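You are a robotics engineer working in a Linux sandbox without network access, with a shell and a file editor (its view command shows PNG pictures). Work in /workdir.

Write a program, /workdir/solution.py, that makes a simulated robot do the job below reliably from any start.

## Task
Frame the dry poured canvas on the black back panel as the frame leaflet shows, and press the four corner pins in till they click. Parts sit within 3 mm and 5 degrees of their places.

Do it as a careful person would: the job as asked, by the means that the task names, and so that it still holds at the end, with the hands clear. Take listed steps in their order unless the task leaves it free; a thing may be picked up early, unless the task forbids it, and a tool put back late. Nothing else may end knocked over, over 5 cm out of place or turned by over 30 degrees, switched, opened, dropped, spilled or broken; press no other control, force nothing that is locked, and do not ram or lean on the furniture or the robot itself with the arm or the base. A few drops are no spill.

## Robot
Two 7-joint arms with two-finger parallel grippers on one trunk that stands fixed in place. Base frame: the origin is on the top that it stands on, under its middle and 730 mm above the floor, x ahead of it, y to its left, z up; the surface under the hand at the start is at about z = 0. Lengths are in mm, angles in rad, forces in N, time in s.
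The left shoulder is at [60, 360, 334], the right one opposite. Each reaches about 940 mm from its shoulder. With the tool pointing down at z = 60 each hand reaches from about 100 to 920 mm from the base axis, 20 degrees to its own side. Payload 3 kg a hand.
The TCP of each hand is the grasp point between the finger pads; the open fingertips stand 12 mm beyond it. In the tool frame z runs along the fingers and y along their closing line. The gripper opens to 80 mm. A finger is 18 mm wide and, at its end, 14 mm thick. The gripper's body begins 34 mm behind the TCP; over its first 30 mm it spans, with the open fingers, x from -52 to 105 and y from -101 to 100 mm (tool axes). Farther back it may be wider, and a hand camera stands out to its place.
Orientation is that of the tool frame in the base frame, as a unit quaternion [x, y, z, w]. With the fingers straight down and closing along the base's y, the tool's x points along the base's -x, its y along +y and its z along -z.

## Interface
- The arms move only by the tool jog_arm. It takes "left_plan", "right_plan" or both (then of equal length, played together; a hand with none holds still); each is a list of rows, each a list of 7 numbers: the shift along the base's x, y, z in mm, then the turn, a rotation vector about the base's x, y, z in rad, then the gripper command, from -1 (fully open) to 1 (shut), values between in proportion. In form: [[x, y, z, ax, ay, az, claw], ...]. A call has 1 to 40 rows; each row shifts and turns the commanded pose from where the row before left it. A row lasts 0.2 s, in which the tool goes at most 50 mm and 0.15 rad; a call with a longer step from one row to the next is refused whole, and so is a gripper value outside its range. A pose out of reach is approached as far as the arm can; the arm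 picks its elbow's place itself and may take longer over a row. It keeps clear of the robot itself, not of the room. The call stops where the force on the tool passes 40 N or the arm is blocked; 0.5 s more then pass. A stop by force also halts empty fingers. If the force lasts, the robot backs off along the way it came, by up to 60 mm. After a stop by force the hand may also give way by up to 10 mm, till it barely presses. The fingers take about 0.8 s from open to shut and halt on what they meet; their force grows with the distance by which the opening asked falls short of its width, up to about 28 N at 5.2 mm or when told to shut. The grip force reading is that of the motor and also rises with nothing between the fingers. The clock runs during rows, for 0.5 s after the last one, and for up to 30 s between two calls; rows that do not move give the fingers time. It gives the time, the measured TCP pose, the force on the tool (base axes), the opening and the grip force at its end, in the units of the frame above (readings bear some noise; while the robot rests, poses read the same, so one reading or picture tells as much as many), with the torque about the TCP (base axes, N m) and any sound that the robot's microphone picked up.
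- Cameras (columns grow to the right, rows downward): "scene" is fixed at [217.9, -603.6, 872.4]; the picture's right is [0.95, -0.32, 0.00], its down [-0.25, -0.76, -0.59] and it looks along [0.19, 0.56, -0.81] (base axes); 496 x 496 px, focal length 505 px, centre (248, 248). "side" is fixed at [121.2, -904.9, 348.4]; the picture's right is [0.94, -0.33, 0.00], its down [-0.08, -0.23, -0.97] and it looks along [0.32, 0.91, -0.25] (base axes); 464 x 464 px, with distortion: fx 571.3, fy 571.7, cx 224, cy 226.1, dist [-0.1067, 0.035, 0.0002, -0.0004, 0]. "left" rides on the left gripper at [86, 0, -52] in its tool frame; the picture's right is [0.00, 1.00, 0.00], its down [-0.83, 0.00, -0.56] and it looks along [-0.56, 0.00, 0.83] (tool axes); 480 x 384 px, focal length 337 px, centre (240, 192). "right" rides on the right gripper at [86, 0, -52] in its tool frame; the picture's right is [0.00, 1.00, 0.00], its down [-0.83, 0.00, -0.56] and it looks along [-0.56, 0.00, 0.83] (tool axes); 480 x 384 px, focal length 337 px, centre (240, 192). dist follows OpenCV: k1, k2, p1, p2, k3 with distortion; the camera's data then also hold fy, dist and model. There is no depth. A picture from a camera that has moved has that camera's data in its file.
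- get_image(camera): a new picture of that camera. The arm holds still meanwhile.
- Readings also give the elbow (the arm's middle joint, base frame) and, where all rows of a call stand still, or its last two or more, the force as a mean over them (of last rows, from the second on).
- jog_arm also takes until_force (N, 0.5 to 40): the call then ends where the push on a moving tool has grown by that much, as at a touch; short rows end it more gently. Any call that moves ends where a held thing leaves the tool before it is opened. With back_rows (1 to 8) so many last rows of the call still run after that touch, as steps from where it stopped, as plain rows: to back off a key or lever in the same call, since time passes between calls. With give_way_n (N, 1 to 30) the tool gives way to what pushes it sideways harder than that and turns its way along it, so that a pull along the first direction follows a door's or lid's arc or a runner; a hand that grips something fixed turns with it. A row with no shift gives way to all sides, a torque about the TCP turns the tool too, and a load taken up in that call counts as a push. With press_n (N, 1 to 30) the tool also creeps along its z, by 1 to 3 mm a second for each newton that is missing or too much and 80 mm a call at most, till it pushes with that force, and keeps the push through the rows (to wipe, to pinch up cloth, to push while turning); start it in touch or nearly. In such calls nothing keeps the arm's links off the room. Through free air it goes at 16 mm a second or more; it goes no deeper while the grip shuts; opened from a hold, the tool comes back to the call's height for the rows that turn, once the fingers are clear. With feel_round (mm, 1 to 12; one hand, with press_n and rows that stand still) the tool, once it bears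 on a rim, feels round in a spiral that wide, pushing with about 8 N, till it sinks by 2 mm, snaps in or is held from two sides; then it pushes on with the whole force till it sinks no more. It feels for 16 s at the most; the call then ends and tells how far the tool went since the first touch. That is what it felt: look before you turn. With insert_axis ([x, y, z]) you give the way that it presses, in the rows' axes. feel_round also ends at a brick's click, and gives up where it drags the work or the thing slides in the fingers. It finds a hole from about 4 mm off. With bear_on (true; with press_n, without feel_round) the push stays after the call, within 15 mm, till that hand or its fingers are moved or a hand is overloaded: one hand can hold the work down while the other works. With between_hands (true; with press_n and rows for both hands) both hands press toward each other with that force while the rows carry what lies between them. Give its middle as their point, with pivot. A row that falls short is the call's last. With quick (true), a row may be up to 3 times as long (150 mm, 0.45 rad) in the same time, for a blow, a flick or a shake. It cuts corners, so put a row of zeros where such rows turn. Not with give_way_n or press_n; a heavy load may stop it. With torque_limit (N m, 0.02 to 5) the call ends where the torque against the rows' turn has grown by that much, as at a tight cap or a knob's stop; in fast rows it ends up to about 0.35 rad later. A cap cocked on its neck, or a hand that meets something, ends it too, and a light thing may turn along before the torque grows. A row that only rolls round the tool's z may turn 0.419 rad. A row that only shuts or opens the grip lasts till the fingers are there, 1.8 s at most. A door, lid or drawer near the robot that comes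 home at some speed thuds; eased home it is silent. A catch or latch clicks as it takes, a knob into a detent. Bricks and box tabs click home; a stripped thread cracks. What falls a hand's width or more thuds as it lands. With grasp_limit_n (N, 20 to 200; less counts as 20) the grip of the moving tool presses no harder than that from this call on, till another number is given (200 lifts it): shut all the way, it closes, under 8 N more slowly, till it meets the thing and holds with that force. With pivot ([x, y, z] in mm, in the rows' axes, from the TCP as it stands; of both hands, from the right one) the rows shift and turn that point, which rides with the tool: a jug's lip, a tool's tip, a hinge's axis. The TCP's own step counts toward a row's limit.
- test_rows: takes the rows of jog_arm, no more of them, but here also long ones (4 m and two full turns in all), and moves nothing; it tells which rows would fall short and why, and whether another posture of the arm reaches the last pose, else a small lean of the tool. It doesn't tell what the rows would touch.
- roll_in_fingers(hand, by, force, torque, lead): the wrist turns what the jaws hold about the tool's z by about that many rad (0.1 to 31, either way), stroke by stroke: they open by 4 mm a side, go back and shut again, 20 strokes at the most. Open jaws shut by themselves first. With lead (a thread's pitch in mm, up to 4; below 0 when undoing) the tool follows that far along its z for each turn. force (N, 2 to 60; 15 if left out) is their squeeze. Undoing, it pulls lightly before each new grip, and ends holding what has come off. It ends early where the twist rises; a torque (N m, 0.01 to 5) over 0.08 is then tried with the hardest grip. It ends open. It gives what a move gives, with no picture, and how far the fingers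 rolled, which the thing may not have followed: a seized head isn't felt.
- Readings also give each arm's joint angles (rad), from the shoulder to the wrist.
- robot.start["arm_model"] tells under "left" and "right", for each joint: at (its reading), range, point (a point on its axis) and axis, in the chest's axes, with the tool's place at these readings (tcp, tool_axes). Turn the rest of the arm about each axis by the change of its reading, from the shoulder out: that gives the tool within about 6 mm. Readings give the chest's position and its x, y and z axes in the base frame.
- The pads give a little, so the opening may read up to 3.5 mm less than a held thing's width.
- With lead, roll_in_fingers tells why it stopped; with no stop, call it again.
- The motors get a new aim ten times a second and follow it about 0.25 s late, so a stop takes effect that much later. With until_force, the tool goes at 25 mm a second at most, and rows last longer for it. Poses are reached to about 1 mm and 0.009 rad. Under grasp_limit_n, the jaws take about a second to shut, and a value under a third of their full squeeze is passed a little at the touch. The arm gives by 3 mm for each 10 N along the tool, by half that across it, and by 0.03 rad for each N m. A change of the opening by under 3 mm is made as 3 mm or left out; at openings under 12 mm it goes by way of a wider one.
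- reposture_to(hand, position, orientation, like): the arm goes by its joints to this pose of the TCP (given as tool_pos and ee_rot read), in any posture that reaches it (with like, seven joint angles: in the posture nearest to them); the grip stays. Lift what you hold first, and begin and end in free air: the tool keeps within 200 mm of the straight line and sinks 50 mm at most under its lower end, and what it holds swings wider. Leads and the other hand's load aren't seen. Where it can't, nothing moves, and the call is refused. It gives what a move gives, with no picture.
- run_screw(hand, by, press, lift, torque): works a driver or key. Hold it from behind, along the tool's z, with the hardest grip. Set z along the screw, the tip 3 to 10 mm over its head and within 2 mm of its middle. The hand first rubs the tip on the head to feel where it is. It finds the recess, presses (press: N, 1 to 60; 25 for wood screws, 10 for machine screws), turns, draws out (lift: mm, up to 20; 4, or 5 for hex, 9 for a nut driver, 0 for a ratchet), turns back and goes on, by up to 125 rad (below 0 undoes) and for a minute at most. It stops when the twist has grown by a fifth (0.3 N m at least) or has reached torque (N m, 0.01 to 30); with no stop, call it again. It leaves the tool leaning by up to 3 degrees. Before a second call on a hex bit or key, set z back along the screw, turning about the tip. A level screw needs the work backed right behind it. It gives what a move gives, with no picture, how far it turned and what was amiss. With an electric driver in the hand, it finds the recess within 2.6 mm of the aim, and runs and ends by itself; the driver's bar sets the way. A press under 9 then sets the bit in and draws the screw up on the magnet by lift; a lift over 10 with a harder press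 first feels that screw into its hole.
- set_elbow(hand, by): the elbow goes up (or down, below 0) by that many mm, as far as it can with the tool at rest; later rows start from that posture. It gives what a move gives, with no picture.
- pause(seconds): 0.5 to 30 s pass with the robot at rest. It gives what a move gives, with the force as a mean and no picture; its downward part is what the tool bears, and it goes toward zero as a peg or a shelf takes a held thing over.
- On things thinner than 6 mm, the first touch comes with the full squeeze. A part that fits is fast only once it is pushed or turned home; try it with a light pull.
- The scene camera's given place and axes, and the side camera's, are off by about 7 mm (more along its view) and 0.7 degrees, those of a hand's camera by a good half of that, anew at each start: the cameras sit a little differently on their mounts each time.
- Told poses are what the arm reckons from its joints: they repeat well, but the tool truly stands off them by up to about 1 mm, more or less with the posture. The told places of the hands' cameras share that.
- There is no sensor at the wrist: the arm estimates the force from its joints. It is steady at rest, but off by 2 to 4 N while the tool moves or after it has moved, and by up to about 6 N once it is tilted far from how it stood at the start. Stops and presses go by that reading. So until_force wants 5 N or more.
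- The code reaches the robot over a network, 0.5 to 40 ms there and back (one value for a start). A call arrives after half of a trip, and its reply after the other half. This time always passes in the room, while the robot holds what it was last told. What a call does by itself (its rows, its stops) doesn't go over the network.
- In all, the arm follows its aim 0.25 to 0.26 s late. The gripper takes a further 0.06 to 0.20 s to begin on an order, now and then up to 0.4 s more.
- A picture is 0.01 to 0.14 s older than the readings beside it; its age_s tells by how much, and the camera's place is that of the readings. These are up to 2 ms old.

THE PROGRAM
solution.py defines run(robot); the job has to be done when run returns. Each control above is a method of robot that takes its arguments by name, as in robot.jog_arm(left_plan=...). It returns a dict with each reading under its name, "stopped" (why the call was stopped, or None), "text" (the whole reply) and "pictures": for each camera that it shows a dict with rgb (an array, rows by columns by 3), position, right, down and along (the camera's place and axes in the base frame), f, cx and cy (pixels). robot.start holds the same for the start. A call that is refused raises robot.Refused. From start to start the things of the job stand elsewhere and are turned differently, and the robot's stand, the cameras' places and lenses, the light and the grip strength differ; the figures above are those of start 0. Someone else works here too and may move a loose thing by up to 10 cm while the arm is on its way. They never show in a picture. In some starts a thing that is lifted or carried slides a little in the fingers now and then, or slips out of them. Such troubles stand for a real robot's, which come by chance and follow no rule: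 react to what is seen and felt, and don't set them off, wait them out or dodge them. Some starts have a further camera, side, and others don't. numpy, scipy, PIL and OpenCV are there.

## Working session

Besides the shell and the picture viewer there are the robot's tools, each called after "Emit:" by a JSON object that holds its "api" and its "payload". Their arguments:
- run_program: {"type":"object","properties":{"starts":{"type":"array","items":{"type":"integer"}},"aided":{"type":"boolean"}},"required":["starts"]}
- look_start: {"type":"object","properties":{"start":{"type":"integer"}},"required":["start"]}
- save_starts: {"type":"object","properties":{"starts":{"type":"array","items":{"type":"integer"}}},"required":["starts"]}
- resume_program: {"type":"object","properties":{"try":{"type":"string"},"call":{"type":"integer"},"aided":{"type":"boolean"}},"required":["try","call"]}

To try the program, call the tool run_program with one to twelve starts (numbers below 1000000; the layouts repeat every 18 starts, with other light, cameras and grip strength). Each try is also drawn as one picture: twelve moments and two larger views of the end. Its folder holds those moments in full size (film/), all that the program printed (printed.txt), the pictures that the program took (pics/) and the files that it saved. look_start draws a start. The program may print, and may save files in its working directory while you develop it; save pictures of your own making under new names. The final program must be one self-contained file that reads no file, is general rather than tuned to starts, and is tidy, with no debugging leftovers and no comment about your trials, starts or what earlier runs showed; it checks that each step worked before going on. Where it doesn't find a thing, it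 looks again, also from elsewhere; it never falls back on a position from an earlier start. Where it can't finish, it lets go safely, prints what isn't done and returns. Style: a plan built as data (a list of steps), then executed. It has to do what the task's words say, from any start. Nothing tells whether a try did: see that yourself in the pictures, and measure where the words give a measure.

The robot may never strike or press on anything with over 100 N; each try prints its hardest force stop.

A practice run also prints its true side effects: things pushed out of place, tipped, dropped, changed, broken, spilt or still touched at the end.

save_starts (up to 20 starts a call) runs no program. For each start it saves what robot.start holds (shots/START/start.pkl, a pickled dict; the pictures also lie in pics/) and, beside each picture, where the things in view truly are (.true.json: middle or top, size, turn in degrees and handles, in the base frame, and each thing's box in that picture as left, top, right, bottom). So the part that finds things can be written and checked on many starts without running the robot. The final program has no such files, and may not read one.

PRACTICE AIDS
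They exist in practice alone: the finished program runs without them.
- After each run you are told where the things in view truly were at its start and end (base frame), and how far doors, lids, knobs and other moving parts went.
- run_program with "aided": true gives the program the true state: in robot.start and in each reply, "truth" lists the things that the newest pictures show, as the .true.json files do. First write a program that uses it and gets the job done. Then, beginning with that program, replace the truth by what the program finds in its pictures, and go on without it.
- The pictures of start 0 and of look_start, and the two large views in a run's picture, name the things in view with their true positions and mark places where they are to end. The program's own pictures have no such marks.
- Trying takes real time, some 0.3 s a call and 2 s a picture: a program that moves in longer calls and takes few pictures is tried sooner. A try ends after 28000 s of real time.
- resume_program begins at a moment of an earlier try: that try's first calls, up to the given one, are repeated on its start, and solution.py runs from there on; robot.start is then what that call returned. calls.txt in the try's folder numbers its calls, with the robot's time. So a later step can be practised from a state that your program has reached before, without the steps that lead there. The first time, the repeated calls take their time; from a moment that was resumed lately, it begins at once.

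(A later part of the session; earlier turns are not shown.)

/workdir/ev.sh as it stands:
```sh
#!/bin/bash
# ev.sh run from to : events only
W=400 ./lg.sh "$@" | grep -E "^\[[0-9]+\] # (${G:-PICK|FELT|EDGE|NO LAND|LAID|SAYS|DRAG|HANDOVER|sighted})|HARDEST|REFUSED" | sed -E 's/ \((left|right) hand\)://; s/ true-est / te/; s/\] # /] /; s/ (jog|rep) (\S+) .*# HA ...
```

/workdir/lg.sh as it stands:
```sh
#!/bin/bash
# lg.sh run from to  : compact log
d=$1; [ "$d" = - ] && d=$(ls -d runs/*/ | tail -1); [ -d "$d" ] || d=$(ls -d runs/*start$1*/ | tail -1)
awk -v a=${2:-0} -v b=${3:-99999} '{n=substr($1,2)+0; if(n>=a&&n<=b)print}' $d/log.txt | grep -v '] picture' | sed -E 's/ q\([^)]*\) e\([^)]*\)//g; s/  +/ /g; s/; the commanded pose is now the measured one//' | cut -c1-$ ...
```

Emit:
{"api": "run_program", "payload": {"starts": [414,417,418,420,421,425], "aided": true}}

```text
start 414: the program ran to its end; ended at 1115 s after 803 calls; force stops 1, the hardest at 40 N; side effects: none; picture: runs/044_start414/film.png
truly, at the start (base frame, mm): canvas spacer middle [195.0, -199.0, 13.0], turned 92.0 degrees; canvas spacer middle [284.0, -343.0, 25.0], turned 58.0 degrees; dry poured canvas middle [413.0, -332.0, 51.0], turned -90.0 degrees; lower frame rail middle [274.0, 75.0, 29.0], turned -3.0 degrees; upper frame rail middle [493.0, 4.0, 29.0], turned -88.0 degrees; lower frame rail middle [301.0, 228.0, 29.0], turned -8.0 degrees; upper frame rail middle [353.0, 287.0, 29.0], turned 0.0 degrees; corner pin middle [416.0, -170.0, 17.0], turned 110.0 degrees; corner pin middle [476.0, -137.0, 17.0], turned 29.0 degrees; corner pin middle [198.0, -11.0, 13.0], turned -163.0 degrees; corner pin middle [304.0, -180.0, 17.0], turned 139.0 degrees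; frame leaflet middle [631.0, -71.0, 133.0], turned -88.0 degrees; back panel middle [353.0, -52.0, 21.0], turned -90.0 degrees; framing board middle [353.0, -52.0, 28.0], turned -90.0 degrees; folded purple paint shirt middle [339.0, -557.0, 31.0], turned -89.0 degrees; yellow paint shirt middle [369.0, 471.0, 36.0], its own corners (two of the hem, then the upper outer ends) [[373.0, 392.0, 5.0], [365.0, 464.0, 5.0], [467.0, 520.0, 5.0], [292.0, 416.0, 5.0]], the middle of its top edge [392.0, 555.0, 9.0], 20% lying open
truly, at the end (base frame, mm): canvas spacer middle [314.0, -52.0, 34.0], turned 91.0 degrees; canvas spacer middle [392.0, -52.0, 34.0], turned 91.0 degrees; dry poured canvas middle [353.0, -51.0, 46.0], turned -89.0 degrees; lower frame rail middle [443.0, -50.0, 38.0], turned -89.0 degrees; upper frame rail middle [354.0, -142.0, 38.0], turned 1.0 degrees; lower frame rail middle [263.0, -53.0, 38.0], turned -89.0 degrees; upper frame rail middle [352.0, 38.0, 38.0], turned 1.0 degrees; corner pin middle [444.0, -141.0, 40.0], turned -120.0 degrees; corner pin middle [262.0, 37.0, 40.0], turned 31.0 degrees; corner pin middle [442.0, 39.0, 39.0], turned 90.0 degrees; corner pin middle [264.0, -143.0, 40.0], turned -73.0 degrees
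The canvas is framed.

start 417: the program ran to its end; ended at 1250 s after 876 calls; force stops 0; side effects: none; picture: runs/044_start417/film.png
truly, at the start (base frame, mm): canvas spacer middle [293.0, -332.0, 25.0], turned -90.0 degrees; canvas spacer middle [218.0, -262.0, 25.0], turned 100.0 degrees; dry poured canvas middle [413.0, -332.0, 51.0], turned -90.0 degrees; lower frame rail middle [353.0, 113.0, 29.0], turned 0.0 degrees; upper frame rail middle [492.0, -23.0, 29.0], turned 86.0 degrees; lower frame rail middle [353.0, 229.0, 29.0], turned 0.0 degrees; upper frame rail middle [285.0, 303.0, 29.0], turned 168.0 degrees; corner pin middle [211.0, -152.0, 17.0], turned 155.0 degrees; corner pin middle [373.0, -185.0, 17.0], turned -82.0 degrees; corner pin middle [399.0, -233.0, 17.0], turned -70.0 degrees; corner pin middle [536.0, -170.0, 5.0], turned 171.0 degrees; frame leaflet middle [643.0, 25.0, 133.0], turned -90.0 degrees; folded purple paint shirt middle [339.0, -557.0, 31.0], turned -89.0 degrees; back panel middle [353.0, -52.0, 21.0], turned -90.0 degrees; framing board middle [353.0, -52.0, 28.0], turned -90.0 degrees; folded teal paint shirt middle [338.0, -565.0, 10.0], turned -91.0 degrees
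truly, at the end (base frame, mm): canvas spacer middle [315.0, -52.0, 34.0], turned -90.0 degrees; canvas spacer middle [393.0, -52.0, 34.0], turned 90.0 degrees; dry poured canvas middle [355.0, -51.0, 46.0], turned -90.0 degrees; lower frame rail middle [264.0, -52.0, 38.0], turned 90.0 degrees; upper frame rail middle [353.0, -142.0, 38.0], turned 180.0 degrees; lower frame rail middle [444.0, -53.0, 38.0], turned 90.0 degrees; upper frame rail middle [354.0, 38.0, 38.0], turned 0.0 degrees; corner pin middle [264.0, 38.0, 40.0], turned 90.0 degrees; corner pin middle [444.0, 37.0, 40.0], turned 139.0 degrees; corner pin middle [443.0, -143.0, 40.0], turned 46.0 degrees; corner pin middle [264.0, -142.0, 39.0], turned -150.0 degrees
The canvas is framed.

start 418: the program ran to its end; ended at 1310 s after 928 calls; force stops 0; side effects: none; picture: runs/044_start418/film.png
truly, at the start (base frame, mm): canvas spacer middle [293.0, -332.0, 25.0], turned -90.0 degrees; canvas spacer middle [194.0, -296.0, 21.0], turned -71.0 degrees; dry poured canvas middle [413.0, -332.0, 51.0], turned -90.0 degrees; lower frame rail middle [191.0, -58.0, 26.0], turned 69.0 degrees; upper frame rail middle [311.0, 135.0, 29.0], turned 0.0 degrees; lower frame rail middle [353.0, 229.0, 29.0], turned 0.0 degrees; upper frame rail middle [353.0, 287.0, 29.0], turned 0.0 degrees; corner pin middle [535.0, -84.0, 5.0], turned -164.0 degrees; corner pin middle [358.0, -175.0, 21.0], turned -139.0 degrees; corner pin middle [353.0, 84.0, 17.0], turned 6.0 degrees; corner pin middle [233.0, -180.0, 17.0], turned 160.0 degrees; frame leaflet middle [645.0, -55.0, 133.0], turned -89.0 degrees; folded purple paint shirt middle [339.0, -557.0, 31.0], turned -89.0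 degrees; folded teal paint shirt middle [338.0, -565.0, 10.0], turned -91.0 degrees; back panel middle [353.0, -52.0, 21.0], turned -90.0 degrees; framing board middle [353.0, -52.0, 28.0], turned -90.0 degrees
truly, at the end (base frame, mm): canvas spacer middle [392.0, -52.0, 34.0], turned -90.0 degrees; canvas spacer middle [314.0, -52.0, 34.0], turned -91.0 degrees; dry poured canvas middle [354.0, -53.0, 46.0], turned -91.0 degrees; lower frame rail middle [263.0, -52.0, 38.0], turned 90.0 degrees; upper frame rail middle [353.0, 38.0, 38.0], turned 0.0 degrees; lower frame rail middle [443.0, -52.0, 38.0], turned 90.0 degrees; upper frame rail middle [353.0, -142.0, 38.0], turned -180.0 degrees; corner pin middle [263.0, -142.0, 39.0], turned 0.0 degrees; corner pin middle [263.0, 38.0, 40.0], turned -31.0 degrees; corner pin middle [443.0, 38.0, 40.0], turned -46.0 degrees; corner pin middle [443.0, -142.0, 40.0], turned -46.0 degrees
The canvas is framed.

start 420: the program ran to its end; ended at 1169 s after 883 calls; force stops 0; side effects: none; picture: runs/044_start420/film.png
truly, at the start (base frame, mm): canvas spacer middle [292.0, -374.0, 25.0], turned -4.0 degrees; canvas spacer middle [172.0, -308.0, 25.0], turned 93.0 degrees; dry poured canvas middle [363.0, -282.0, 51.0], turned -90.0 degrees; lower frame rail middle [303.0, 163.0, 29.0], turned 0.0 degrees; upper frame rail middle [303.0, 221.0, 29.0], turned 0.0 degrees; lower frame rail middle [303.0, 279.0, 29.0], turned 0.0 degrees; upper frame rail middle [352.0, 332.0, 29.0], turned 6.0 degrees; corner pin middle [415.0, -169.0, 17.0], turned -27.0 degrees; corner pin middle [237.0, -181.0, 17.0], turned 65.0 degrees; corner pin middle [179.0, -165.0, 17.0], turned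 120.0 degrees; corner pin middle [346.0, 135.0, 17.0], turned 110.0 degrees; frame leaflet middle [573.0, 20.0, 133.0], turned -92.0 degrees; folded purple paint shirt middle [289.0, -507.0, 31.0], turned -89.0 degrees; folded teal paint shirt middle [288.0, -515.0, 10.0], turned -91.0 degrees
truly, at the end (base frame, mm): canvas spacer middle [263.0, -1.0, 34.0], turned -90.0 degrees; canvas spacer middle [341.0, -1.0, 34.0], turned -90.0 degrees; dry poured canvas middle [303.0, -2.0, 46.0], turned -90.0 degrees; lower frame rail middle [392.0, -1.0, 38.0], turned 90.0 degrees; upper frame rail middle [302.0, -91.0, 38.0], turned 0.0 degrees; lower frame rail middle [212.0, -1.0, 38.0], turned -90.0 degrees; upper frame rail middle [302.0, 89.0, 38.0], turned 0.0 degrees; corner pin middle [392.0, 89.0, 40.0], turned 76.0 degrees; corner pin middle [212.0, -91.0, 40.0], turned -31.0 degrees; corner pin middle [392.0, -91.0, 40.0], turned -80.0 degrees; corner pin middle [212.0, 89.0, 40.0], turned 165.0 degrees
The canvas is framed.

start 421: the program ran to its end; ended at 1195 s after 894 calls; force stops 0; side effects: none; picture: runs/044_start421/film.png
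truly, at the start (base frame, mm): canvas spacer middle [243.0, -232.0, 25.0], turned -90.0 degrees; canvas spacer middle [188.0, -232.0, 25.0], turned -90.0 degrees; dry poured canvas middle [363.0, -232.0, 51.0], turned -90.0 degrees; lower frame rail middle [364.0, 181.0, 29.0], turned -177.0 degrees; upper frame rail middle [342.0, 274.0, 29.0], turned 174.0 degrees; lower frame rail middle [303.0, 329.0, 29.0], turned 0.0 degrees; upper frame rail middle [303.0, 387.0, 29.0], turned 0.0 degrees; corner pin middle [181.0, -87.0, 17.0], turned 148.0 degrees; corner pin middle [157.0, 10.0, 15.0], turned 154.0 degrees; corner pin middle [147.0, -227.0, 12.0], turned -152.0 degrees; corner pin middle [455.0, -58.0, 12.0], turned 40.0 degrees; frame leaflet middle [595.0, 41.0, 133.0], turned -90.0 degrees
truly, at the end (base frame, mm): canvas spacer middle [341.0, 49.0, 34.0], turned -90.0 degrees; canvas spacer middle [263.0, 49.0, 34.0], turned -89.0 degrees; dry poured canvas middle [303.0, 50.0, 46.0], turned -89.0 degrees; lower frame rail middle [392.0, 49.0, 38.0], turned 90.0 degrees; upper frame rail middle [302.0, -41.0, 38.0], turned 180.0 degrees; lower frame rail middle [212.0, 49.0, 38.0], turned -90.0 degrees; upper frame rail middle [302.0, 139.0, 38.0], turned 0.0 degrees; corner pin middle [392.0, 139.0, 40.0], turned 75.0 degrees; corner pin middle [212.0, 139.0, 40.0], turned -78.0 degrees; corner pin middle [212.0, -41.0, 39.0], turned -159.0 degrees; corner pin middle [392.0, -41.0, 40.0], turned 84.0 degrees
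The canvas is framed.

start 425: the program ran to its end; ended at 1480 s after 1073 calls; force stops 0; side effects: none; picture: runs/044_start425/film.png
truly, at the start (base frame, mm): canvas spacer middle [243.0, -282.0, 25.0], turned -90.0 degrees; canvas spacer middle [188.0, -282.0, 25.0], turned -90.0 degrees; dry poured canvas middle [363.0, -282.0, 51.0], turned -90.0 degrees; lower frame rail middle [303.0, 163.0, 29.0], turned 0.0 degrees; upper frame rail middle [303.0, 221.0, 29.0], turned 0.0 degrees; lower frame rail middle [303.0, 279.0, 29.0], turned 0.0 degrees; upper frame rail middle [303.0, 337.0, 29.0], turned 0.0 degrees; corner pin middle [446.0, 10.0, 16.0], turned 30.0 degrees; corner pin middle [140.0, -242.0, 5.0], turned 173.0 degrees; corner pin middle [378.0, -160.0, 40.0], turned -90.0 degrees; frame leaflet middle [592.0, -27.0, 133.0], turned -90.0 degrees; back panel middle [303.0, -2.0, 21.0], turned -90.0 degrees; framing board middle [303.0, -2.0, 28.0], turned -90.0 degrees; folded purple paint shirt middle [289.0, -507.0, 31.0], turned -89.0 degrees
truly, at the end (base frame, mm): canvas spacer middle [341.0, -2.0, 34.0], turned -89.0 degrees; canvas spacer middle [263.0, -3.0, 34.0], turned 90.0 degrees; dry poured canvas middle [303.0, -2.0, 46.0], turned -90.0 degrees; lower frame rail middle [392.0, -1.0, 38.0], turned 91.0 degrees; upper frame rail middle [301.0, 88.0, 38.0], turned 1.0 degrees; lower frame rail middle [212.0, -3.0, 38.0], turned -89.0 degrees; upper frame rail middle [304.0, -92.0, 38.0], turned -179.0 degrees; corner pin middle [392.0, 89.0, 40.0], turned -75.0 degrees; corner pin middle [212.0, 87.0, 40.0], turned 45.0 degrees; corner pin middle [213.0, -93.0, 40.0], turned -122.0 degrees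; corner pin middle [393.0, -91.0, 40.0], turned -36.0 degrees
The canvas is framed.
```

```bash
cd /workdir; for s in 414 417 418 420 421 425; do echo "== $s"; G='SAYS|DRAG|NO LAND|END|FELT.*False|EDGE None|HARDEST' W=200 ./ev.sh $s; done
```

```text
== 414
[343] SAYS Trying again: the left arm stopped short (stopped in row 3 the held thing left the tool).
[520] DRAG upper rail [140.1 56.2 28.8] [array([-3., 75.]), array([-17., 42.]), array([23., 71.])]
[522] DRAG slide drag upper rail [140.1 56.2 28.8] [-3. 75.] right [143.6 -33.7 42.9] z [ 0. 0. -1.] y [0. 1. 0.]
[531] SAYS Trying again: the right arm stopped short (stopped in row 4 the force on the tool passed its limit at 40 N (the readings are from after the stop)).
[544] DRAG upper rail [140.9 58. 28.8] [array([-28., 69.]), array([-3., 75.]), array([-17., 42.])]
[549] DRAG slide drag upper rail [140.9 58. 28.8] [-28. 69.] left [138.9 107.9 42.9] z [ 0. -0. -1.] y [0.3 1. 0. ]
[626] reposture_to seat/pass_to/swing REFUSED it found no way there; nothing moved [269. 46. 146.] [ 0.7 0. 0. 2.7 1.1 1. -2.6]
[769] reposture_to seat/pass_to/swing REFUSED it found no way there; nothing moved [ 267. -154. 146.] [ 1.2 1. -0. 1.1 -0.1 2.1 -3.2]
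[801] SAYS The canvas is framed.
[801] END cpu 224 real 954
== 417
[419] SAYS Trying again: the lower rail has been moved.
[555] SAYS Trying again: the upper rail has been moved.
[708] reposture_to seat/pass_to/swing REFUSED it found no way there; nothing moved [271. 45. 148.] [ 0.7 -0. 0. 2.7 1.1 0.9 -2.6]
[842] reposture_to seat/pass_to/swing REFUSED it found no way there; nothing moved [ 267. -150. 147.] [ 1.2 0.8 -0. 1.3 -0.1 1.9 -3.2]
[874] SAYS The canvas is framed.
[874] END cpu 216 real 1046
== 418
[114] DRAG spacer [-159.5 -243.8 21.1] [array([ 1., 75.]), array([-25., 71.]), array([ 1., 45.])]
[119] DRAG slide drag spacer [-159.5 -243.8 21.1] [ 1. 75.] left [-155.6 -278.6 38.6] z [-0.4 0. -0.9] y [-0. -1. 0.]
[126] SAYS Trying again: the spacer has been moved.
[150] DRAG spacer [-159.2 -243.7 20.8] [array([-25., 71.]), array([ 1., 45.]), array([-15., 43.])]
[155] DRAG slide drag spacer [-159.2 -243.7 20.8] [-25. 71.] left [-178.3 -208.8 33.5] z [-0.6 0. -0.8] y [0. 1. 0.]
[422] DRAG sweep [ 6.3 -123.1 20.1]
[422] DRAG swept False
[424] DRAG slide shove pin [ 6.3 -123.1 20.1] [-110. -0.] left [ 6.7 -121.2 26.6] z [-0. 0.3 -0.9] y [1. 0. 0.]
[451] DRAG sweep [ 4.6 -125.4 20.3]
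[451] DRAG swept False
[453] DRAG slide shove pin [ 4.6 -125.4 20.3] [-110. -0.] left [ 5.8 -124.3 26.8] z [-0. 0.3 -0.9] y [1. 0. 0.]
[480] DRAG sweep [ 2.9 -126.7 20.2]
[480] DRAG swept False
[482] DRAG slide shove pin [ 2.9 -126.7 20.2] [110. 0.] left [ -35.4 -134.7 13.5] z [ 0. -0. -1.] y [1. 0. 0.]
[928] SAYS The canvas is framed.
[928] END cpu 266 real 1103
== 420
[127] DRAG spacer [-131.3 -306.1 24.5] [array([-3., 45.]), array([13., 43.]), array([-30., 69.])]
[129] DRAG slide drag spacer [-131.3 -306.1 24.5] [-3. 45.] left [-135.1 -247.7 28.8] z [-0. -0.4 -0.9] y [ 1. -0. 0.]
[318] reposture_to free_pins/free_one/lay_down/set_down/pass_to/swing REFUSED it found no way there; nothing moved [ 243. -258. 105.] [ 1.3 0.7 0. 1.7 0.1 1. -1.9]
[626] reposture_to seat/pass_to/swing REFUSED it found no way there; nothing moved [392. 98. 151.] [ 0.5 -0. 0. 2.7 1.6 0.8 -2.5]
[881] SAYS The canvas is framed.
[881] END cpu 207 real 1022
== 421
[298] reposture_to free_pins/free_one/take/pass_to/swing REFUSED it found no way there; nothing moved [ 130. -237. 51.] [ 1.4 0.6 0. 2. 0.9 0.5 -1.9]
[496] NO LANDING
[523] NO LANDING
[549] NO LANDING
[706] reposture_to seat/pass_to/swing REFUSED it found no way there; nothing moved [229. 32. 237.] [ 1.7 -0.6 -0.8 2.9 -0.5 0.6 -3.6]
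[810] NO LANDING
[812] NO LANDING
[819] SAYS Trying again: the right arm stopped short (stopped the held thing left the tool).
[892] SAYS The canvas is framed.
[892] END cpu 218 real 1039
== 425
[250] reposture_to free_pins/free_one/lay_down/set_down/pass_to/swing REFUSED it found no way there; nothing moved [ 243. -226. 49.] [ 1.3 0.8 -0. 1.5 -0.1 1.2 -3.3]
[258] reposture_to free_pins/free_one/inspect/close_views/two_views/make_way/park/pass_to/swing REFUSED it found no way there; nothing moved [ 244. -226. 135.] [ 0.9 0.8 0.6 1.5 -0.5 1.4 -3.2]
[273] DRAG sweep [ -71.9 -117.9 17.3]
[273] DRAG swept False
[278] DRAG slide shove pin [ -71.9 -117.9 17.3] [-74. -13.] left [ -34.9 -121.5 19.7] z [ 0. -0. -1.] y [1. 0.2 0. ]
[320] SAYS Trying again: the fingers missed the pin.
[376] reposture_to free_pins/free_one/inspect/close_views/two_views/pass_to/swing REFUSED it found no way there; nothing moved [ 214. -246. 125.] [ 1.3 0.5 0. 1.9 0.3 0.9 -2.1]
[382] DRAG sweep [-162.7 -239.5 5.3]
[385] DRAG stroke left way [-14. 78.] ends [[306.0, -253.0, 76.0], [124.0, -285.0, 0.0]]
[433] DRAG swept True
[443] DRAG sweep [-173. -165.9 5.3]
[446] DRAG stroke left way [-8. 48.] ends [[290.0, -180.0, 96.0], [117.0, -211.0, 0.0]]
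[495] DRAG swept True
[699] SAYS Trying again: the upper rail has been moved.
[1032] reposture_to seat/pass_to/swing REFUSED it found no way there; nothing moved [ 217. -103. 121.] [ 1.3 0.8 -0. 1.5 -0. 1.9 -3.2]
[1069] SAYS The canvas is framed.
[1069] END cpu 279 real 1196
```

View /workdir/runs/044_start414/film.png

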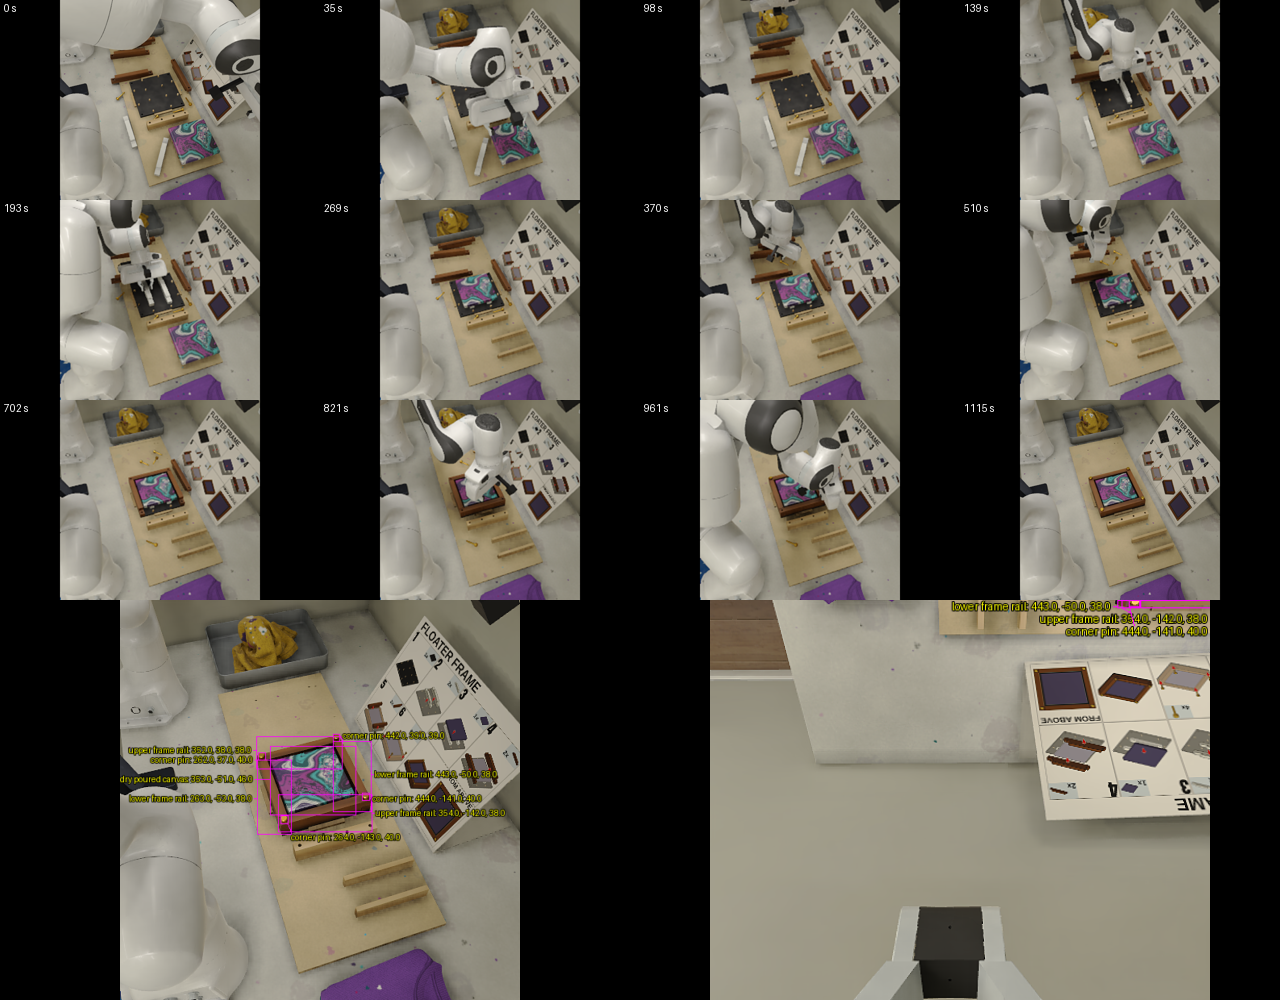

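```bash
cd /workdir; ./lg.sh 414 518 562 | cut -c1-230; cat ev.sh lg.sh
```

```text
[518] rep first_within_reach/within_reach/make_way/park/pass_to/swing t=694 L0 p(479.6 400.6 600.7) F(-1.6 -0.3 2.4) w80.0 
[519] jog first_within_reach/within_reach/make_way/park/pass_to t=695 L1 p(480.6 399.0 599.2) F(-0.9 0.4 1.4) w80.0 
[520] test first_within_reach/within_reach/reaches/verdict right hand would fall short: row 5 (row 5: the arm would meet the robot's body; short by 52.0 mm and 0.122 rad; another posture of the arm reaches the last pose)
[520] # DRAG upper rail [140.1 56.2 28.8] [array([-3., 75.]), array([-17., 42.]), array([23., 71.])]
[521] test drag/best_slide/within_reach/reaches/verdict every row is in reach
[522] test drag/best_slide/reaches/verdict every row is in reach
[522] # DRAG slide drag upper rail [140.1 56.2 28.8] [-3. 75.] right [143.6 -33.7 42.9] z [ 0. 0. -1.] y [0. 1. 0.]
[523] jog drag/slide/set_gap t=704 R3 p(479.2 -400.1 600.3) F(-0.4 0.5 -1.8) w0.0 
[524] rep drag/slide/pass_to/swing t=706 R0 p(598.0 -231.5 337.7) F(0.1 0.6 -2.0) w0.0 
[525] rep drag/slide/pass_to/swing t=707 R0 p(496.1 -85.6 78.0) F(1.0 0.4 -1.9) w0.0 
[526] jog drag/slide/pass_to t=708 R1 p(496.3 -84.4 78.1) F(0.8 0.0 -2.2) w0.0 
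[527] # last_look upper rail 0.85 [-0.2 0.1 -0. 0. -0. 0.1] true-est [ 0.5 -0.6 0.2] tilt 0
[528] jog drag/slide t=709 R2 p(496.2 -84.4 68.9) F(0.0 -0.8 -1.1) w0.0 
[529] jog drag/slide/touch {'until_force': 6} t=712 R10 p(496.6 -84.6 58.4) F(-1.1 -0.2 -1.5) w0.0 stopped in row 10 (right hand): the force on the tool changed by as much as was asked; the commanded pose now lies on the row's lin
[530] jog drag/slide t=713 R3 p(496.7 -84.5 58.4) F(-2.6 -0.8 3.1) w0.0 
[531] jog drag/slide/touch {'until_force': 15} t=714 R25 p(497.1 -79.4 58.3) F(-0.4 0.5 -2.5) w2.9 stopped in row 4 (right hand): the force on the tool passed its limit at 40 N (the readings are from after the stop)
[531] # SAYS Trying again: the right arm stopped short (stopped in row 4 (right hand): the force on the tool passed its limit at 40 N (the readings are from after the stop)).
[532] jog recover/set_gap t=716 R3 p(497.1 -79.4 58.2) F(0.2 0.3 -3.0) w10.1 
[533] jog recover t=717 R3 p(497.3 -79.3 78.2) F(-1.1 1.0 -3.4) w10.1 
[533] # STATE upper rail cpu 177 real 654
[534] test inspect/close_views/two_views/within_reach/reaches/verdict every row is in reach
[535] rep inspect/close_views/two_views/pass_to/swing t=719 R0 p(547.3 -79.5 128.8) F(-0.5 0.8 -1.8) w10.1 
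[536] jog inspect/close_views/two_views/pass_to t=720 R1 p(547.1 -79.4 127.8) F(-0.1 1.2 -2.3) w80.0 
[537] rep inspect/close_views/two_views/pass_to/swing t=722 R0 p(456.9 4.9 173.7) F(0.7 0.0 -2.6) w80.0 
[538] jog inspect/close_views/two_views/pass_to t=722 R1 p(456.2 4.2 172.8) F(-0.2 1.1 -2.8) w80.0 
[540] test inspect/close_views/two_views/within_reach/reaches/verdict every row is in reach
[541] rep inspect/close_views/two_views/pass_to/swing t=726 R0 p(477.7 -79.4 152.0) F(-1.0 1.0 -2.3) w80.0 
[542] jog inspect/close_views/two_views/pass_to t=726 R1 p(477.9 -79.4 152.0) F(-0.6 0.5 -2.2) w80.0 
[543] # inspect upper rail 0.93 [ 1.9 -1. 0. -0.1 -0.1 -0. ] true-est [-0.4 -0.5 0.2] tilt 0 at [140.9 58. 28.8] misfit 253.9
[544] test first_within_reach/within_reach/reaches/verdict right hand would fall short: row 5 (row 5: the arm would meet the robot's body; short by 14.0 mm and 0.227 rad; another posture of the arm reaches the last pose)
[544] # DRAG upper rail [140.9 58. 28.8] [array([-28., 69.]), array([-3., 75.]), array([-17., 42.])]
[545] rep drag/best_slide/within_reach/make_way/park/pass_to/swing t=735 R0 p(570.4 -195.9 374.5) F(-1.5 1.0 -1.4) w80.0 
[546] rep drag/best_slide/within_reach/make_way/park/pass_to/swing t=737 R0 p(479.5 -400.1 599.8) F(-0.6 0.7 -2.2) w80.0 
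[547] jog drag/best_slide/within_reach/make_way/park/pass_to t=738 R1 p(480.9 -400.1 599.7) F(0.1 -0.3 -2.0) w80.0 
[548] test drag/best_slide/within_reach/reaches/verdict every row is in reach
[549] test drag/best_slide/reaches/verdict every row is in reach
[549] # DRAG slide drag upper rail [140.9 58. 28.8] [-28. 69.] left [138.9 107.9 42.9] z [ 0. -0. -1.] y [0.3 1. 0. ]
[550] jog drag/slide/set_gap t=740 L3 p(480.3 399.2 599.6) F(-0.6 0.4 0.4) w0.0 
[551] rep drag/slide/pass_to/swing t=742 L0 p(599.0 216.0 339.6) F(-0.5 0.3 3.5) w0.0 
[552] rep drag/slide/pass_to/swing t=743 L0 p(492.2 56.7 78.0) F(0.2 -1.4 2.4) w0.0 
[553] jog drag/slide/pass_to t=744 L1 p(490.8 56.0 77.8) F(-1.3 -1.8 1.5) w0.0 
[554] # last_look upper rail 0.87 [ 0.1 1. -0. 0. 0. 0.1] true-est [ 0.6 -0.6 0.2] tilt 0
[555] jog drag/slide t=745 L2 p(490.0 56.5 68.2) F(1.4 -0.3 1.8) w0.0 
[556] jog drag/slide/touch {'until_force': 6} t=748 L10 p(490.0 56.1 58.1) F(1.0 -1.6 3.7) w0.0 stopped in row 10 (left hand): the force on the tool changed by as much as was asked; the commanded pose now lies on the row's line, a
[557] jog drag/slide t=749 L3 p(490.0 56.1 58.1) F(-0.4 -0.4 8.5) w0.0 
[558] jog drag/slide/touch {'until_force': 15} t=754 L26 p(461.5 125.4 58.1) F(-0.4 -3.5 6.3) w0.0 
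[559] jog drag/slide t=756 L4 p(460.7 125.4 78.1) F(-1.6 0.7 0.8) w0.0 
[559] # STATE upper rail cpu 186 real 693
[560] test inspect/close_views/two_views/within_reach/reaches/verdict every row is in reach
[561] rep inspect/close_views/two_views/pass_to/swing t=760 L0 p(466.2 72.8 178.1) F(-0.6 -0.4 0.9) w0.0 
[562] jog inspect/close_views/two_views/pass_to t=761 L1 p(467.6 72.9 177.2) F(-1.6 -2.0 0.8) w80.0 
#!/bin/bash
# ev.sh run from to : events only
W=400 ./lg.sh "$@" | grep -E "^\[[0-9]+\] # (${G:-PICK|FELT|EDGE|NO LAND|LAID|SAYS|DRAG|HANDOVER|sighted})|HARDEST|REFUSED" | sed -E 's/ \((left|right) hand\)://; s/ true-est / te/; s/\] # /] /; s/ (jog|rep) (\S+) .*# HARDEST/ \2 HARDEST/' | cut -c1-${W:-150}
#!/bin/bash
# lg.sh run from to  : compact log
d=$1; [ "$d" = - ] && d=$(ls -d runs/*/ | tail -1); [ -d "$d" ] || d=$(ls -d runs/*start$1*/ | tail -1)
awk -v a=${2:-0} -v b=${3:-99999} '{n=substr($1,2)+0; if(n>=a&&n<=b)print}' $d/log.txt | grep -v '] picture' | sed -E 's/ q\([^)]*\) e\([^)]*\)//g; s/  +/ /g; s/; the commanded pose is now the measured one//' | cut -c1-${W:-230}
```

```bash
cd /workdir; ./lg.sh 421 470 575 | grep -v 'pass_to\|test' | cut -c1-200 | head -70
```

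```text
[476] # inspect upper rail 0.93 [ 0.9 -1.5 0.1 -0.3 0.1 -1.1] true-est [ 0.6 -1. -0.1] tilt 0 at [ -0.9 -88.5 38.1] misfit 3.7
[476] # STATE upper rail cpu 132 real 558
[485] # inspect upper rail 0.94 [-1.4 0.3 -0.6 0.2 -0.2 -0.1] true-est [ 1.4 -1.5 -0. ] tilt 0 at [ -3.2 340.1 29. ] misfit 251.0
[486] # PICK upper rail [ -3.2 340.1 29. ] L2.3(o38/p-18 k0 d0.3)
[487] jog take/set_gap t=632 L3 p(368.3 442.7 153.0) F(-1.4 -0.9 0.9) w35.6 
[490] # last_look upper rail 0.84 [ 0.3 -0.6 0. -0. 0. -0.1] true-est [ 1.2 -0.9 -0. ] tilt 0
[491] jog take t=636 L3 p(344.1 387.2 63.6) F(-0.4 -0.5 2.1) w35.6 
[492] jog take/touch {'until_force': 8} t=637 L4 p(343.8 387.3 52.4) F(-1.1 0.5 1.5) w35.6 
[493] jog take/set_gap t=638 L3 p(343.8 387.3 52.4) F(-1.5 0.9 1.4) w19.8 
[494] jog take/touch {'until_force': 18} t=640 L4 p(343.5 387.4 64.3) F(0.7 0.6 -0.8) w19.8 
[495] jog take t=641 L4 p(344.1 387.0 89.7) F(-0.1 1.1 0.1) w19.8 
[496] # look_at_load upper rail 0.61 [-0.6 -0.2 1.8 -0.7 1.3 0.2] true-est [ 1.7 -0.2 -2.4] tilt 0
[496] # NO LANDING
[500] # look_at_load upper rail 0.47 [ 0.3 -0.3 -1.1 -0.5 -0.9 -0.3] true-est [ 1.6 -0.1 -0.3] tilt 1
[501] jog lay_down/set_down t=647 L3 p(376.6 298.2 58.0) F(-1.4 0.3 1.1) w19.8 
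[502] jog lay_down/set_down/touch {'until_force': 6} t=649 L4 p(377.0 298.0 52.4) F(-0.8 1.0 3.1) w19.8 
[503] jog lay_down/set_down/let_go/set_gap t=650 L3 p(376.8 298.0 51.3) F(-2.0 0.4 0.6) w27.7 
[504] jog lay_down/set_down/let_go t=651 L4 p(375.9 298.4 80.5) F(-0.2 -0.1 -0.3) w27.7 
[504] # LAID [ 30.6 249.4 29.4]
[504] # STATE upper rail cpu 143 real 598
[512] # inspect upper rail 0.93 [ 1.1 0.5 0.3 -0.4 0.1 0.4] true-est [ 0.7 -0.8 -0.3] tilt 0 at [ 31.1 250.5 29.3] misfit 164.5
[513] # PICK upper rail [ 31.1 250.5 29.3] L1.2(o20/p-18 k0 d0.3)
[514] jog take/set_gap t=666 L3 p(342.2 257.7 172.3) F(-1.2 1.8 1.7) w36.3 
[517] # last_look upper rail 0.79 [ 0.7 -0.4 -0. 0. 0. -0.1] true-est [-0. -0.4 -0.3] tilt 0
[518] jog take t=672 L3 p(360.5 298.8 64.8) F(-1.7 1.1 1.4) w36.3 
[519] jog take/touch {'until_force': 8} t=673 L4 p(360.4 298.4 53.5) F(0.2 0.1 1.0) w36.3 
[520] jog take/set_gap t=674 L3 p(360.4 298.3 53.6) F(0.6 0.2 1.2) w19.8 
[521] jog take/touch {'until_force': 18} t=676 L4 p(360.8 299.0 65.5) F(-1.5 -0.2 -0.5) w19.8 
[522] jog take t=677 L4 p(360.0 298.6 90.5) F(-0.8 0.2 -1.7) w19.8 
[523] # look_at_load upper rail 0.51 [-1.2 -1. 2.8 -0.4 2.1 0.5] true-est [ 1.6 0.5 -3.1] tilt 0
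[523] # NO LANDING
[526] # look_at_load upper rail 0.60 [ 0.2 0. -0.8 0.1 -0.3 -0.2] true-est [ 1.3 0.3 -2.2] tilt 2
[527] jog lay_down/set_down t=682 L3 p(359.0 298.6 58.8) F(-1.7 0.8 1.5) w19.8 
[528] jog lay_down/set_down/touch {'until_force': 6} t=684 L4 p(360.1 298.7 53.5) F(-3.2 1.4 2.5) w19.8 stopped in row 4 (left hand): the force on the tool changed by as much as was asked; the command
[529] jog lay_down/set_down/let_go/set_gap t=685 L3 p(359.3 298.4 53.2) F(-1.8 0.7 2.5) w27.7 
[530] jog lay_down/set_down/let_go t=687 L4 p(359.2 298.4 81.6) F(-2.4 0.3 0.6) w27.7 
[530] # LAID [ 31.1 250. 30.5]
[530] # STATE upper rail cpu 152 real 631
[538] # inspect upper rail 0.92 [ 1. 1.9 0.3 -0.5 -0.1 -0.9] true-est [ 0.7 -1.2 -0.3] tilt 0 at [ 31. 251.9 29.3] misfit 166.8
[539] # PICK upper rail [ 31. 251.9 29.3] L1.2(o20/p-18 k0 d0.3)
[540] jog take/set_gap t=701 L3 p(341.1 258.0 172.0) F(-2.2 0.3 2.4) w36.0 
[543] # last_look upper rail 0.79 [ 0.9 -0.8 -0. 0. 0. -0.1] true-est [-0.1 -0.3 -0.3] tilt 0
[544] jog take t=707 L3 p(360.3 299.0 64.6) F(-1.5 0.2 1.4) w36.0 
[545] jog take/touch {'until_force': 8} t=708 L4 p(360.5 299.0 53.6) F(-1.5 0.4 0.9) w36.0 
[546] jog take/set_gap t=710 L3 p(360.4 299.0 53.5) F(-1.6 0.5 1.0) w19.8 
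[547] jog take/touch {'until_force': 18} t=711 L4 p(360.2 299.2 65.6) F(-1.2 0.3 -0.6) w19.8 
[548] jog take t=712 L4 p(360.2 299.0 90.4) F(0.5 0.4 -1.0) w19.8 
[549] # look_at_load upper rail 0.64 [-1.1 -0.8 2.3 -0.5 1.8 0.3] true-est [ 1.3 0.3 -2.5] tilt 0
[549] # NO LANDING
[552] # look_at_load upper rail 0.61 [ 0.1 0.3 -0.6 0. -0.3 -0.1] true-est [ 1.5 0.2 -1.5] tilt 2
[553] jog lay_down/set_down t=717 L3 p(359.4 298.6 57.6) F(-0.8 1.4 1.2) w19.8 
[554] jog lay_down/set_down/touch {'until_force': 6} t=719 L4 p(359.7 298.1 53.3) F(-0.5 0.1 3.2) w19.8 stopped in row 4 (left hand): the force on the tool changed by as much as was asked; the command
[555] jog lay_down/set_down/let_go/set_gap t=720 L3 p(359.0 297.9 53.2) F(1.0 -0.1 1.0) w27.7 
[556] jog lay_down/set_down/let_go t=722 L4 p(359.1 298.5 81.1) F(-1.5 1.5 -1.0) w27.7 
[556] # LAID [ 30.7 249.8 30.1]
[556] # STATE upper rail cpu 161 real 667
[564] # inspect upper rail 0.92 [-0.2 1.2 0.2 -0.5 0. -0.7] true-est [ 0.9 -1.4 -0.2] tilt 0 at [ 29.8 251.2 29.2] misfit 165.6
[565] # PICK upper rail [ 29.8 251.2 29.2] L1.3(o20/p-18 k0 d0.3)
[566] jog take/set_gap t=734 L3 p(341.1 258.1 171.8) F(-1.5 1.7 1.6) w36.0 
[569] # last_look upper rail 0.78 [ 0.4 -0.5 -0. -0. 0. -0.1] true-est [ 0.5 -1. -0.3] tilt 0
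[570] jog take t=741 L2 p(358.9 298.9 64.3) F(-0.3 0.8 3.0) w36.0 
[571] jog take/touch {'until_force': 8} t=742 L4 p(358.8 298.7 54.2) F(-1.1 0.6 1.7) w36.0 
[572] jog take/set_gap t=743 L3 p(358.8 298.7 54.1) F(-1.3 0.5 1.7) w19.8 
[573] jog take/touch {'until_force': 18} t=745 L4 p(359.1 298.9 66.2) F(-0.9 0.5 0.8) w19.8 
[574] jog take t=746 L4 p(359.0 299.0 91.3) F(-0.6 0.8 0.2) w19.8 
[575] # look_at_load upper rail 0.66 [-1. -0.7 2.1 -0.5 1.9 0.3] true-est [ 1.4 0.5 -2.5] tilt 1
```

```bash
cd /workdir; ls /tmp/sub.py && cat /tmp/sub.py; awk 'length>120{print FILENAME": "FNR": "length}' src/*.py | wc -l; awk 'length>110' src/*.py | wc -l; awk 'length>100' src/*.py | wc -l; python3 -m pyflakes --version 2>&1 | head -1; python3 -m black --version 2>&1 | head -1; awk 'length>120{print FILENAME":"FNR": "$0}' src/*.py
```

```text
/tmp/sub.py
def sub(f,*pairs):
    f='/workdir/'+f; s=open(f).read()
    for a,b in zip(pairs[::2],pairs[1::2]):
        assert s.count(a)==1,(f,a,s.count(a))
        s=s.replace(a,b)
    open(f,'w').write(s)
23
77
185
python3.13: No module named pyflakes
python3.13: No module named black
src/d_find.py:149:     size, z, cell = ((46, 6), 15, 1) if shape is PIN else (shape.size[:2], 58 if shape is CANVAS else 7 + shape.size[2], 2)
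src/d_find.py:153:     ranked = [[(top, view) for top in rectangles([view], shape.colour, size, z, cell, count + 3, blinds)] for view in views]
src/e_arm.py:239:         raise (Trouble if reply["stopped"] and "blocked" not in why else Blocked)(f"the {first.name} arm stopped short ({why})")
src/f_room.py:55: OPEN_HAND_SKIN, SLIM_HAND_SKIN = (np.concatenate([HAND_SKIN, skin(finger_boxes(0, gap), 12)]) for gap in (FULL_OPENING, 45))
src/g_shop.py:116:                 for score, part in sighted(shapes, self.missing(shapes), views, self.bench, self.backdrop, self.relief(), self.parts):
src/g_shop.py:130:     poses = np.array([looking_at(apply(shop.bench @ shift(x), place), distance, yaw + a, pitch + b) for x, a, b in changes])
src/h_grips.py:85:         rows.append((frame @ shift(aside, 0, -FINGERTIP - 3.6), head, 1.2 + abs(aside) / 8 + abs(lean) / 48, BY_THE_TABLE, 10))
src/h_grips.py:176:     rows, widths, skews, own_costs = (np.tile(a, len(spins)) for a in (grips.rows, grips.widths, grips.skews, grips.costs))
src/h_grips.py:191:             onward, _ = landings(arms, part.shape, grips.square[new], ways_in(part.shape, seats), relief, MOST_DROP[part.shape])
src/i_skills.py:120:     score, T = fit(part.shape, arm.T @ arm.hold, [arm.look()], spread, shop.boxes(), (16, 12, 8, 5, 3, 2, 2), anchors=anchors)
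src/i_skills.py:189:         targets = np.array([shop.bench @ shift(x, y) @ turn("z", yaw) @ stance for x, y in spots for yaw in range(0, 360, 45)])
src/i_skills.py:191:         low, near, far = relief.under(clouds, -6).min(1), relief.under(clouds, margin).max(1), relief.under(clouds, 40).max(1)
src/i_skills.py:194:         costs = np.where(level, ramp(far - low, 0, 30) + ramp(abs(targets[:, 1, 3] - shop.bench[1, 3]), 200, 600), np.inf)
src/i_skills.py:299:         poses = np.array([frame @ shift(x) @ blade @ shift(-100, 0, 17) for x in np.linspace(behind, length - 17, 2 + length // 20)])
src/i_skills.py:339:         costs = taking + shallowness + np.max([hand_costs(shop.arms, T @ grips, relief) for T in poses[[0, len(poses) // 2, -1]]], 0)
src/i_skills.py:342:             if costs[e, a, g] < 8 and all(shop.within_reach(arm, T @ grips[g]) for T in (rail.T @ spin, *poses[[0, -1]])):
src/i_skills.py:359:         costs += hand_costs(shop.arms, shift(*share * way) @ poses, relief, np.where(costs.min(0) < np.inf, 0, np.inf)) / 3
src/i_skills.py:390:     stances = list(itertools.product((-12, -16, -20, -24), (0, -6, 6), range(0, 360, 90), (-20, 0, 20), (-25, 0, 20, 38)))
src/i_skills.py:432:              if detour < BY_THE_OTHER_HAND and not any(inside(apply(G @ shift(z=z), hand), taken, 5).any() for z in (0, -20, -40))]
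src/i_skills.py:443:         return hand_costs([arm], aside(arm, poses), relief, hand_costs([arm], poses, relief)[0]).reshape(len(places), -1)
src/i_skills.py:620:     drive({arm: [shift(0, 8 * arm.side) @ arm.aim, shift(0, 8 * arm.side, 25) @ arm.aim, shift(50, 8 * arm.side, 80) @ arm.aim]
src/k_job.py:15:     return next((pick for pick in itertools.islice(picks, 40) if shop.within_reach(pick.arm, pick.part.T @ pick.grip)), None)
src/k_job.py:80:         part.T, part.seated = shift(*part.place[:2], nearest_seat(shop, part)[2, 3]) @ turn("z", heading(part.T[:3, 0])), True
```

```bash
cd /workdir; awk 'length>110 && length<=120{print FILENAME":"FNR": "$0}' src/*.py | sed 's#^src/##'
```

```text
b_vision.py:325:         sums += seen[..., None] * np.dstack([(gy * gy - gx * gx).sum(2) / energy, -2 * (gx * gy).sum(2) / energy,
c_model.py:100: BEYOND_BOARD = [box((0, 308), (-500, 500), (-6, 0), shift(150) @ LEAN), box((300, 450), (-500, 500), (0, 265))]
c_model.py:103: MAST = [box((-22, 22), (-22, 22), (0, 900)), box((-110, 76), (-32, 28), (0, 110)), box((-50, 50), (-50, 50), (0, 45))]
d_find.py:60:             rows[:, k:k + 6], rows[:, -6:] = -motion_rows(at, slope, view.camera), motion_rows(at, slope, bench)
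d_find.py:172:                 and hidden(view.eye, spine, blinds + [b for part in sure for b in part.boxes], 3).mean() < 0.5):
e_arm.py:66:         plain = abs(angles - first)[:, [2, 4]] < np.c_[np.full(len(poses), 0.4), 0.7 + 2 * angles[:, 5].clip(0, 0.7)]
e_arm.py:71:         nearby, reached = self.solve(np.array([shift(x, 0, z) @ T for x, z in ((0, 0), (0, -25), (0, -50), (40, 0))]))
e_arm.py:128:         links = [beam(shoulder, elbow, 65), beam(elbow, wrist, 70), beam(*wrist + 55 * np.outer(BOTH, axes[5]), 58)]
e_arm.py:152:         return self.robot.test_rows(**{f"{self.name}_plan": rows_through({self: poses}, 150, 0.6)[self]})["text"]
e_arm.py:220:             reply = first.robot.jog_arm(**{f"{arm.name}_plan": rows[arm][k:k + MOST_ROWS] for arm in paths}, **options)
e_arm.py:228:     short = exact and any(np.linalg.norm(miss[:3]) > 8 or np.linalg.norm(miss[3:]) > 0.08 for miss in misses.values())
f_room.py:77:     away = np.min([np.linalg.norm(clouds[..., :2] - arm.chain.shoulder[:2] * (1, s), axis=2) for s in sides], 0)
f_room.py:88:     cost += ramp(abs(angles[:, 5]), 0.3, 0.05) + 3 * ramp(np.linalg.norm(links[..., :2], axis=2).min(1), 120, 50)
f_room.py:115:     hand = np.array(relief.headroom(clouds_at(tools, OPEN_HAND_SKIN if arm.gap > 45 else SLIM_HAND_SKIN), *margins))
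f_room.py:140:     pairs = itertools.product(ladder(arm, arm.aim, first, relief, refused), ladder(arm, goal, last, relief, refused))
f_room.py:150:             least, corners = cost, [rung[1:] for rung, T in ((start, arm.aim), (end, goal)) if (rung[1] != T).any()]
g_shop.py:149:         of_panel += [glance(shop, arm, PANEL_TOP * UP, 240, yaw * arm.side, pitch) for yaw, pitch in PANEL_VIEWS]
g_shop.py:151:         of_board += [glance(shop, arm, (0, y * arm.side, 0), 345, -90 * arm.side, 34) for y in (100, 230, 355)]
h_grips.py:26:         self.poses, self.rows, self.costs, self.skews, self.widths = (a[widths < WIDEST] for a in (*columns, widths))
h_grips.py:64:             rows.append((G, apply(top, (0, 0, -depth / 2)), cost + 0.5 * (depth < 12) + (depth < 6), detour, 40))
h_grips.py:75:     for lean, flip in itertools.product((-55, -45, -35, -20, 0, 12, 24, 32, 39, 45, 52, 60, 70, 80, 90), (0, 180)):
h_grips.py:79:             rows.append((frame @ shift(-x, 0, -z), head, cost, DIRECT if lean > 20 and not flip else BY_THE_TABLE, 20))
h_grips.py:103:     spins = np.array([turn("z", a) for a in range(0, 360, 15 if shape is PIN else 90 if shape is CANVAS else 180)])
h_grips.py:111:         seats = [S @ shift(0, 0.4, -17) @ turn("x", lean) @ shift(z=17) for S in seats for lean in (3.5, 7, 11)]
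i_skills.py:50:             odds[view.shows(spots, boxes) & (np.linalg.norm(view.project(spots) - view.centre, axis=1) < 170)] *= 0.35
i_skills.py:71:     return min(alike(part.shape, shop.bench @ np.array(SEATS[part.shape])), key=lambda S: apart(part.shape, S, part.T))
i_skills.py:90:         guesses += [level @ turn("z", a) @ shift(5) @ turn("y", 4.5) @ turn("z", -a) for a in (0, 90, 180, 270)]
i_skills.py:105:     steep, views, boxes = abs(part.T[2, :3]) > 0.7, [arm.look() for arm in arms], shop.scenery + shop.boxes(part)
i_skills.py:218:             options.append((cost + pick_cost(shop.arms, Part(shape, T), shop.free_seats(shape), relief, most), T))
i_skills.py:295:         cover = beyond if ahead > 4 * abs(aside) else min(beyond, past_tip - swings_out * math.hypot(ahead, aside))
i_skills.py:298:         blade = shift(0, side * beyond, 0.5) @ turn("z", 90 * side) @ turn("y", math.degrees(math.atan(slope)))
i_skills.py:300:         if np.linalg.norm(clouds_at(poses, LOWER_RAIL.skin)[:, :, None] - balls, axis=3).min() > BALL_RADIUS + 1.5:
i_skills.py:334:     grips, relief = HANDLES.square[(HANDLES.detours == DIRECT) & (HANDLES.square[:, 0, 3] < 0)], shop.relief(pin)
i_skills.py:337:     taking = np.array([pick_costs(shop.arms, rail.T @ spin @ grips, widths, shop.relief(rail)) for rail, spin in ends])
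i_skills.py:343:                 pick = Pick(costs[e, a, g], rail, arm, spin @ grips[g], spin @ grips[g], widths[g], BY_THE_TABLE)
i_skills.py:354:         rooms = [relief.headroom(finger_clouds(shift(*share * way) @ poses[k], 0, 0), 2)[0] for share in shares]
i_skills.py:391:     local = np.array([tips_at(shift(x, y) @ turn("z", side + yaw), lean, 6) for x, y, side, yaw, lean in stances])
i_skills.py:392:     costs = np.array([-x / 12 + abs(y) / 6 + abs(yaw) / 20 + abs(lean) / 25 for x, y, _, yaw, lean in stances])
i_skills.py:393:     ways = [way for way in pushes(shop, pin, relief) if way[0] < 0.8 * crowding(relief, head) and way[1] < 200]
i_skills.py:418:         best = best_slide(shop, poses, np.where(on_top & steady, 3 * (1 + poses[:, 2, 2]), np.inf), way, relief)
i_skills.py:435:                        for x in (350, 420) for y in (-70, 0, 70) for yaw in (-25, 0, 25) for roll in (35, 45, 55)])
i_skills.py:449:     place, grip = (options[k] for options, k in zip((places, grips), np.unravel_index(costs.argmin(), costs.shape)))
i_skills.py:475:     return np.sqrt(k / np.pi)[:, None] * np.c_[lengthwise * np.sin(2.4 * k), crosswise * np.cos(2.4 * k), 0 * k]
i_skills.py:515:         return frame @ shift(x + 80, 0, z - 17) @ turn("y", dip) @ shift(-80, 0, 17) @ inverse(frame) @ outside
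i_skills.py:568:     costs = hand_costs(shop.arms, poses, shop.relief(pin)) + [[arm is not shop.arm_at_work()] for arm in shop.arms]
i_skills.py:615:     carry(shift(15, 0, 88 - T[2, 3]) @ T, shift(z=88 - seat_pose[2, 3]) @ seat_pose, shift(z=18) @ seat_pose, speed=10)
k_job.py:22:     pushing = [(sweep, 5.5), (shove, 5.5), (drag, HOPELESS)] if part.shape is PIN else [(drag, 5 + part.looks)]
k_job.py:46:     return inside(apply(part.T, part.shape.skin), [box((-100, 100), (-100, 100), (PANEL_TOP, 200), shop.bench)]).any()
k_job.py:68:     return easiest(shop, [part for part in shop.loose(*SEATS) if on_panel(shop, part)] or shop.loose(shape), shape)
k_job.py:127:     persist(shop, lambda: advance(shop, shape), lambda: not shop.free_seats(shape), 4 * len(SEATS[shape]) + SPARE_TRIES)
k_job.py:133:     return first_within_reach(shop, picks_for(shop.arms, pin, shop.free_seats(PIN), shop.relief_before(PIN, pin), most))
k_job.py:156:     score, T = fit(part.shape, part.T, views, (2, 2, 2, 1, 1, 1), shop.scenery + shop.boxes(part), (4, 3, 2, 2))
k_job.py:163:     persist(shop, lambda: views.extend(two_views(shop, shop.arm_at_work(), corners, 300, [])), lambda: views, 4)
k_job.py:173:     persist(shop, lambda: [shop.park(arm) for arm in shop.arms], lambda: all(arm.parked for arm in shop.arms), 4)
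```

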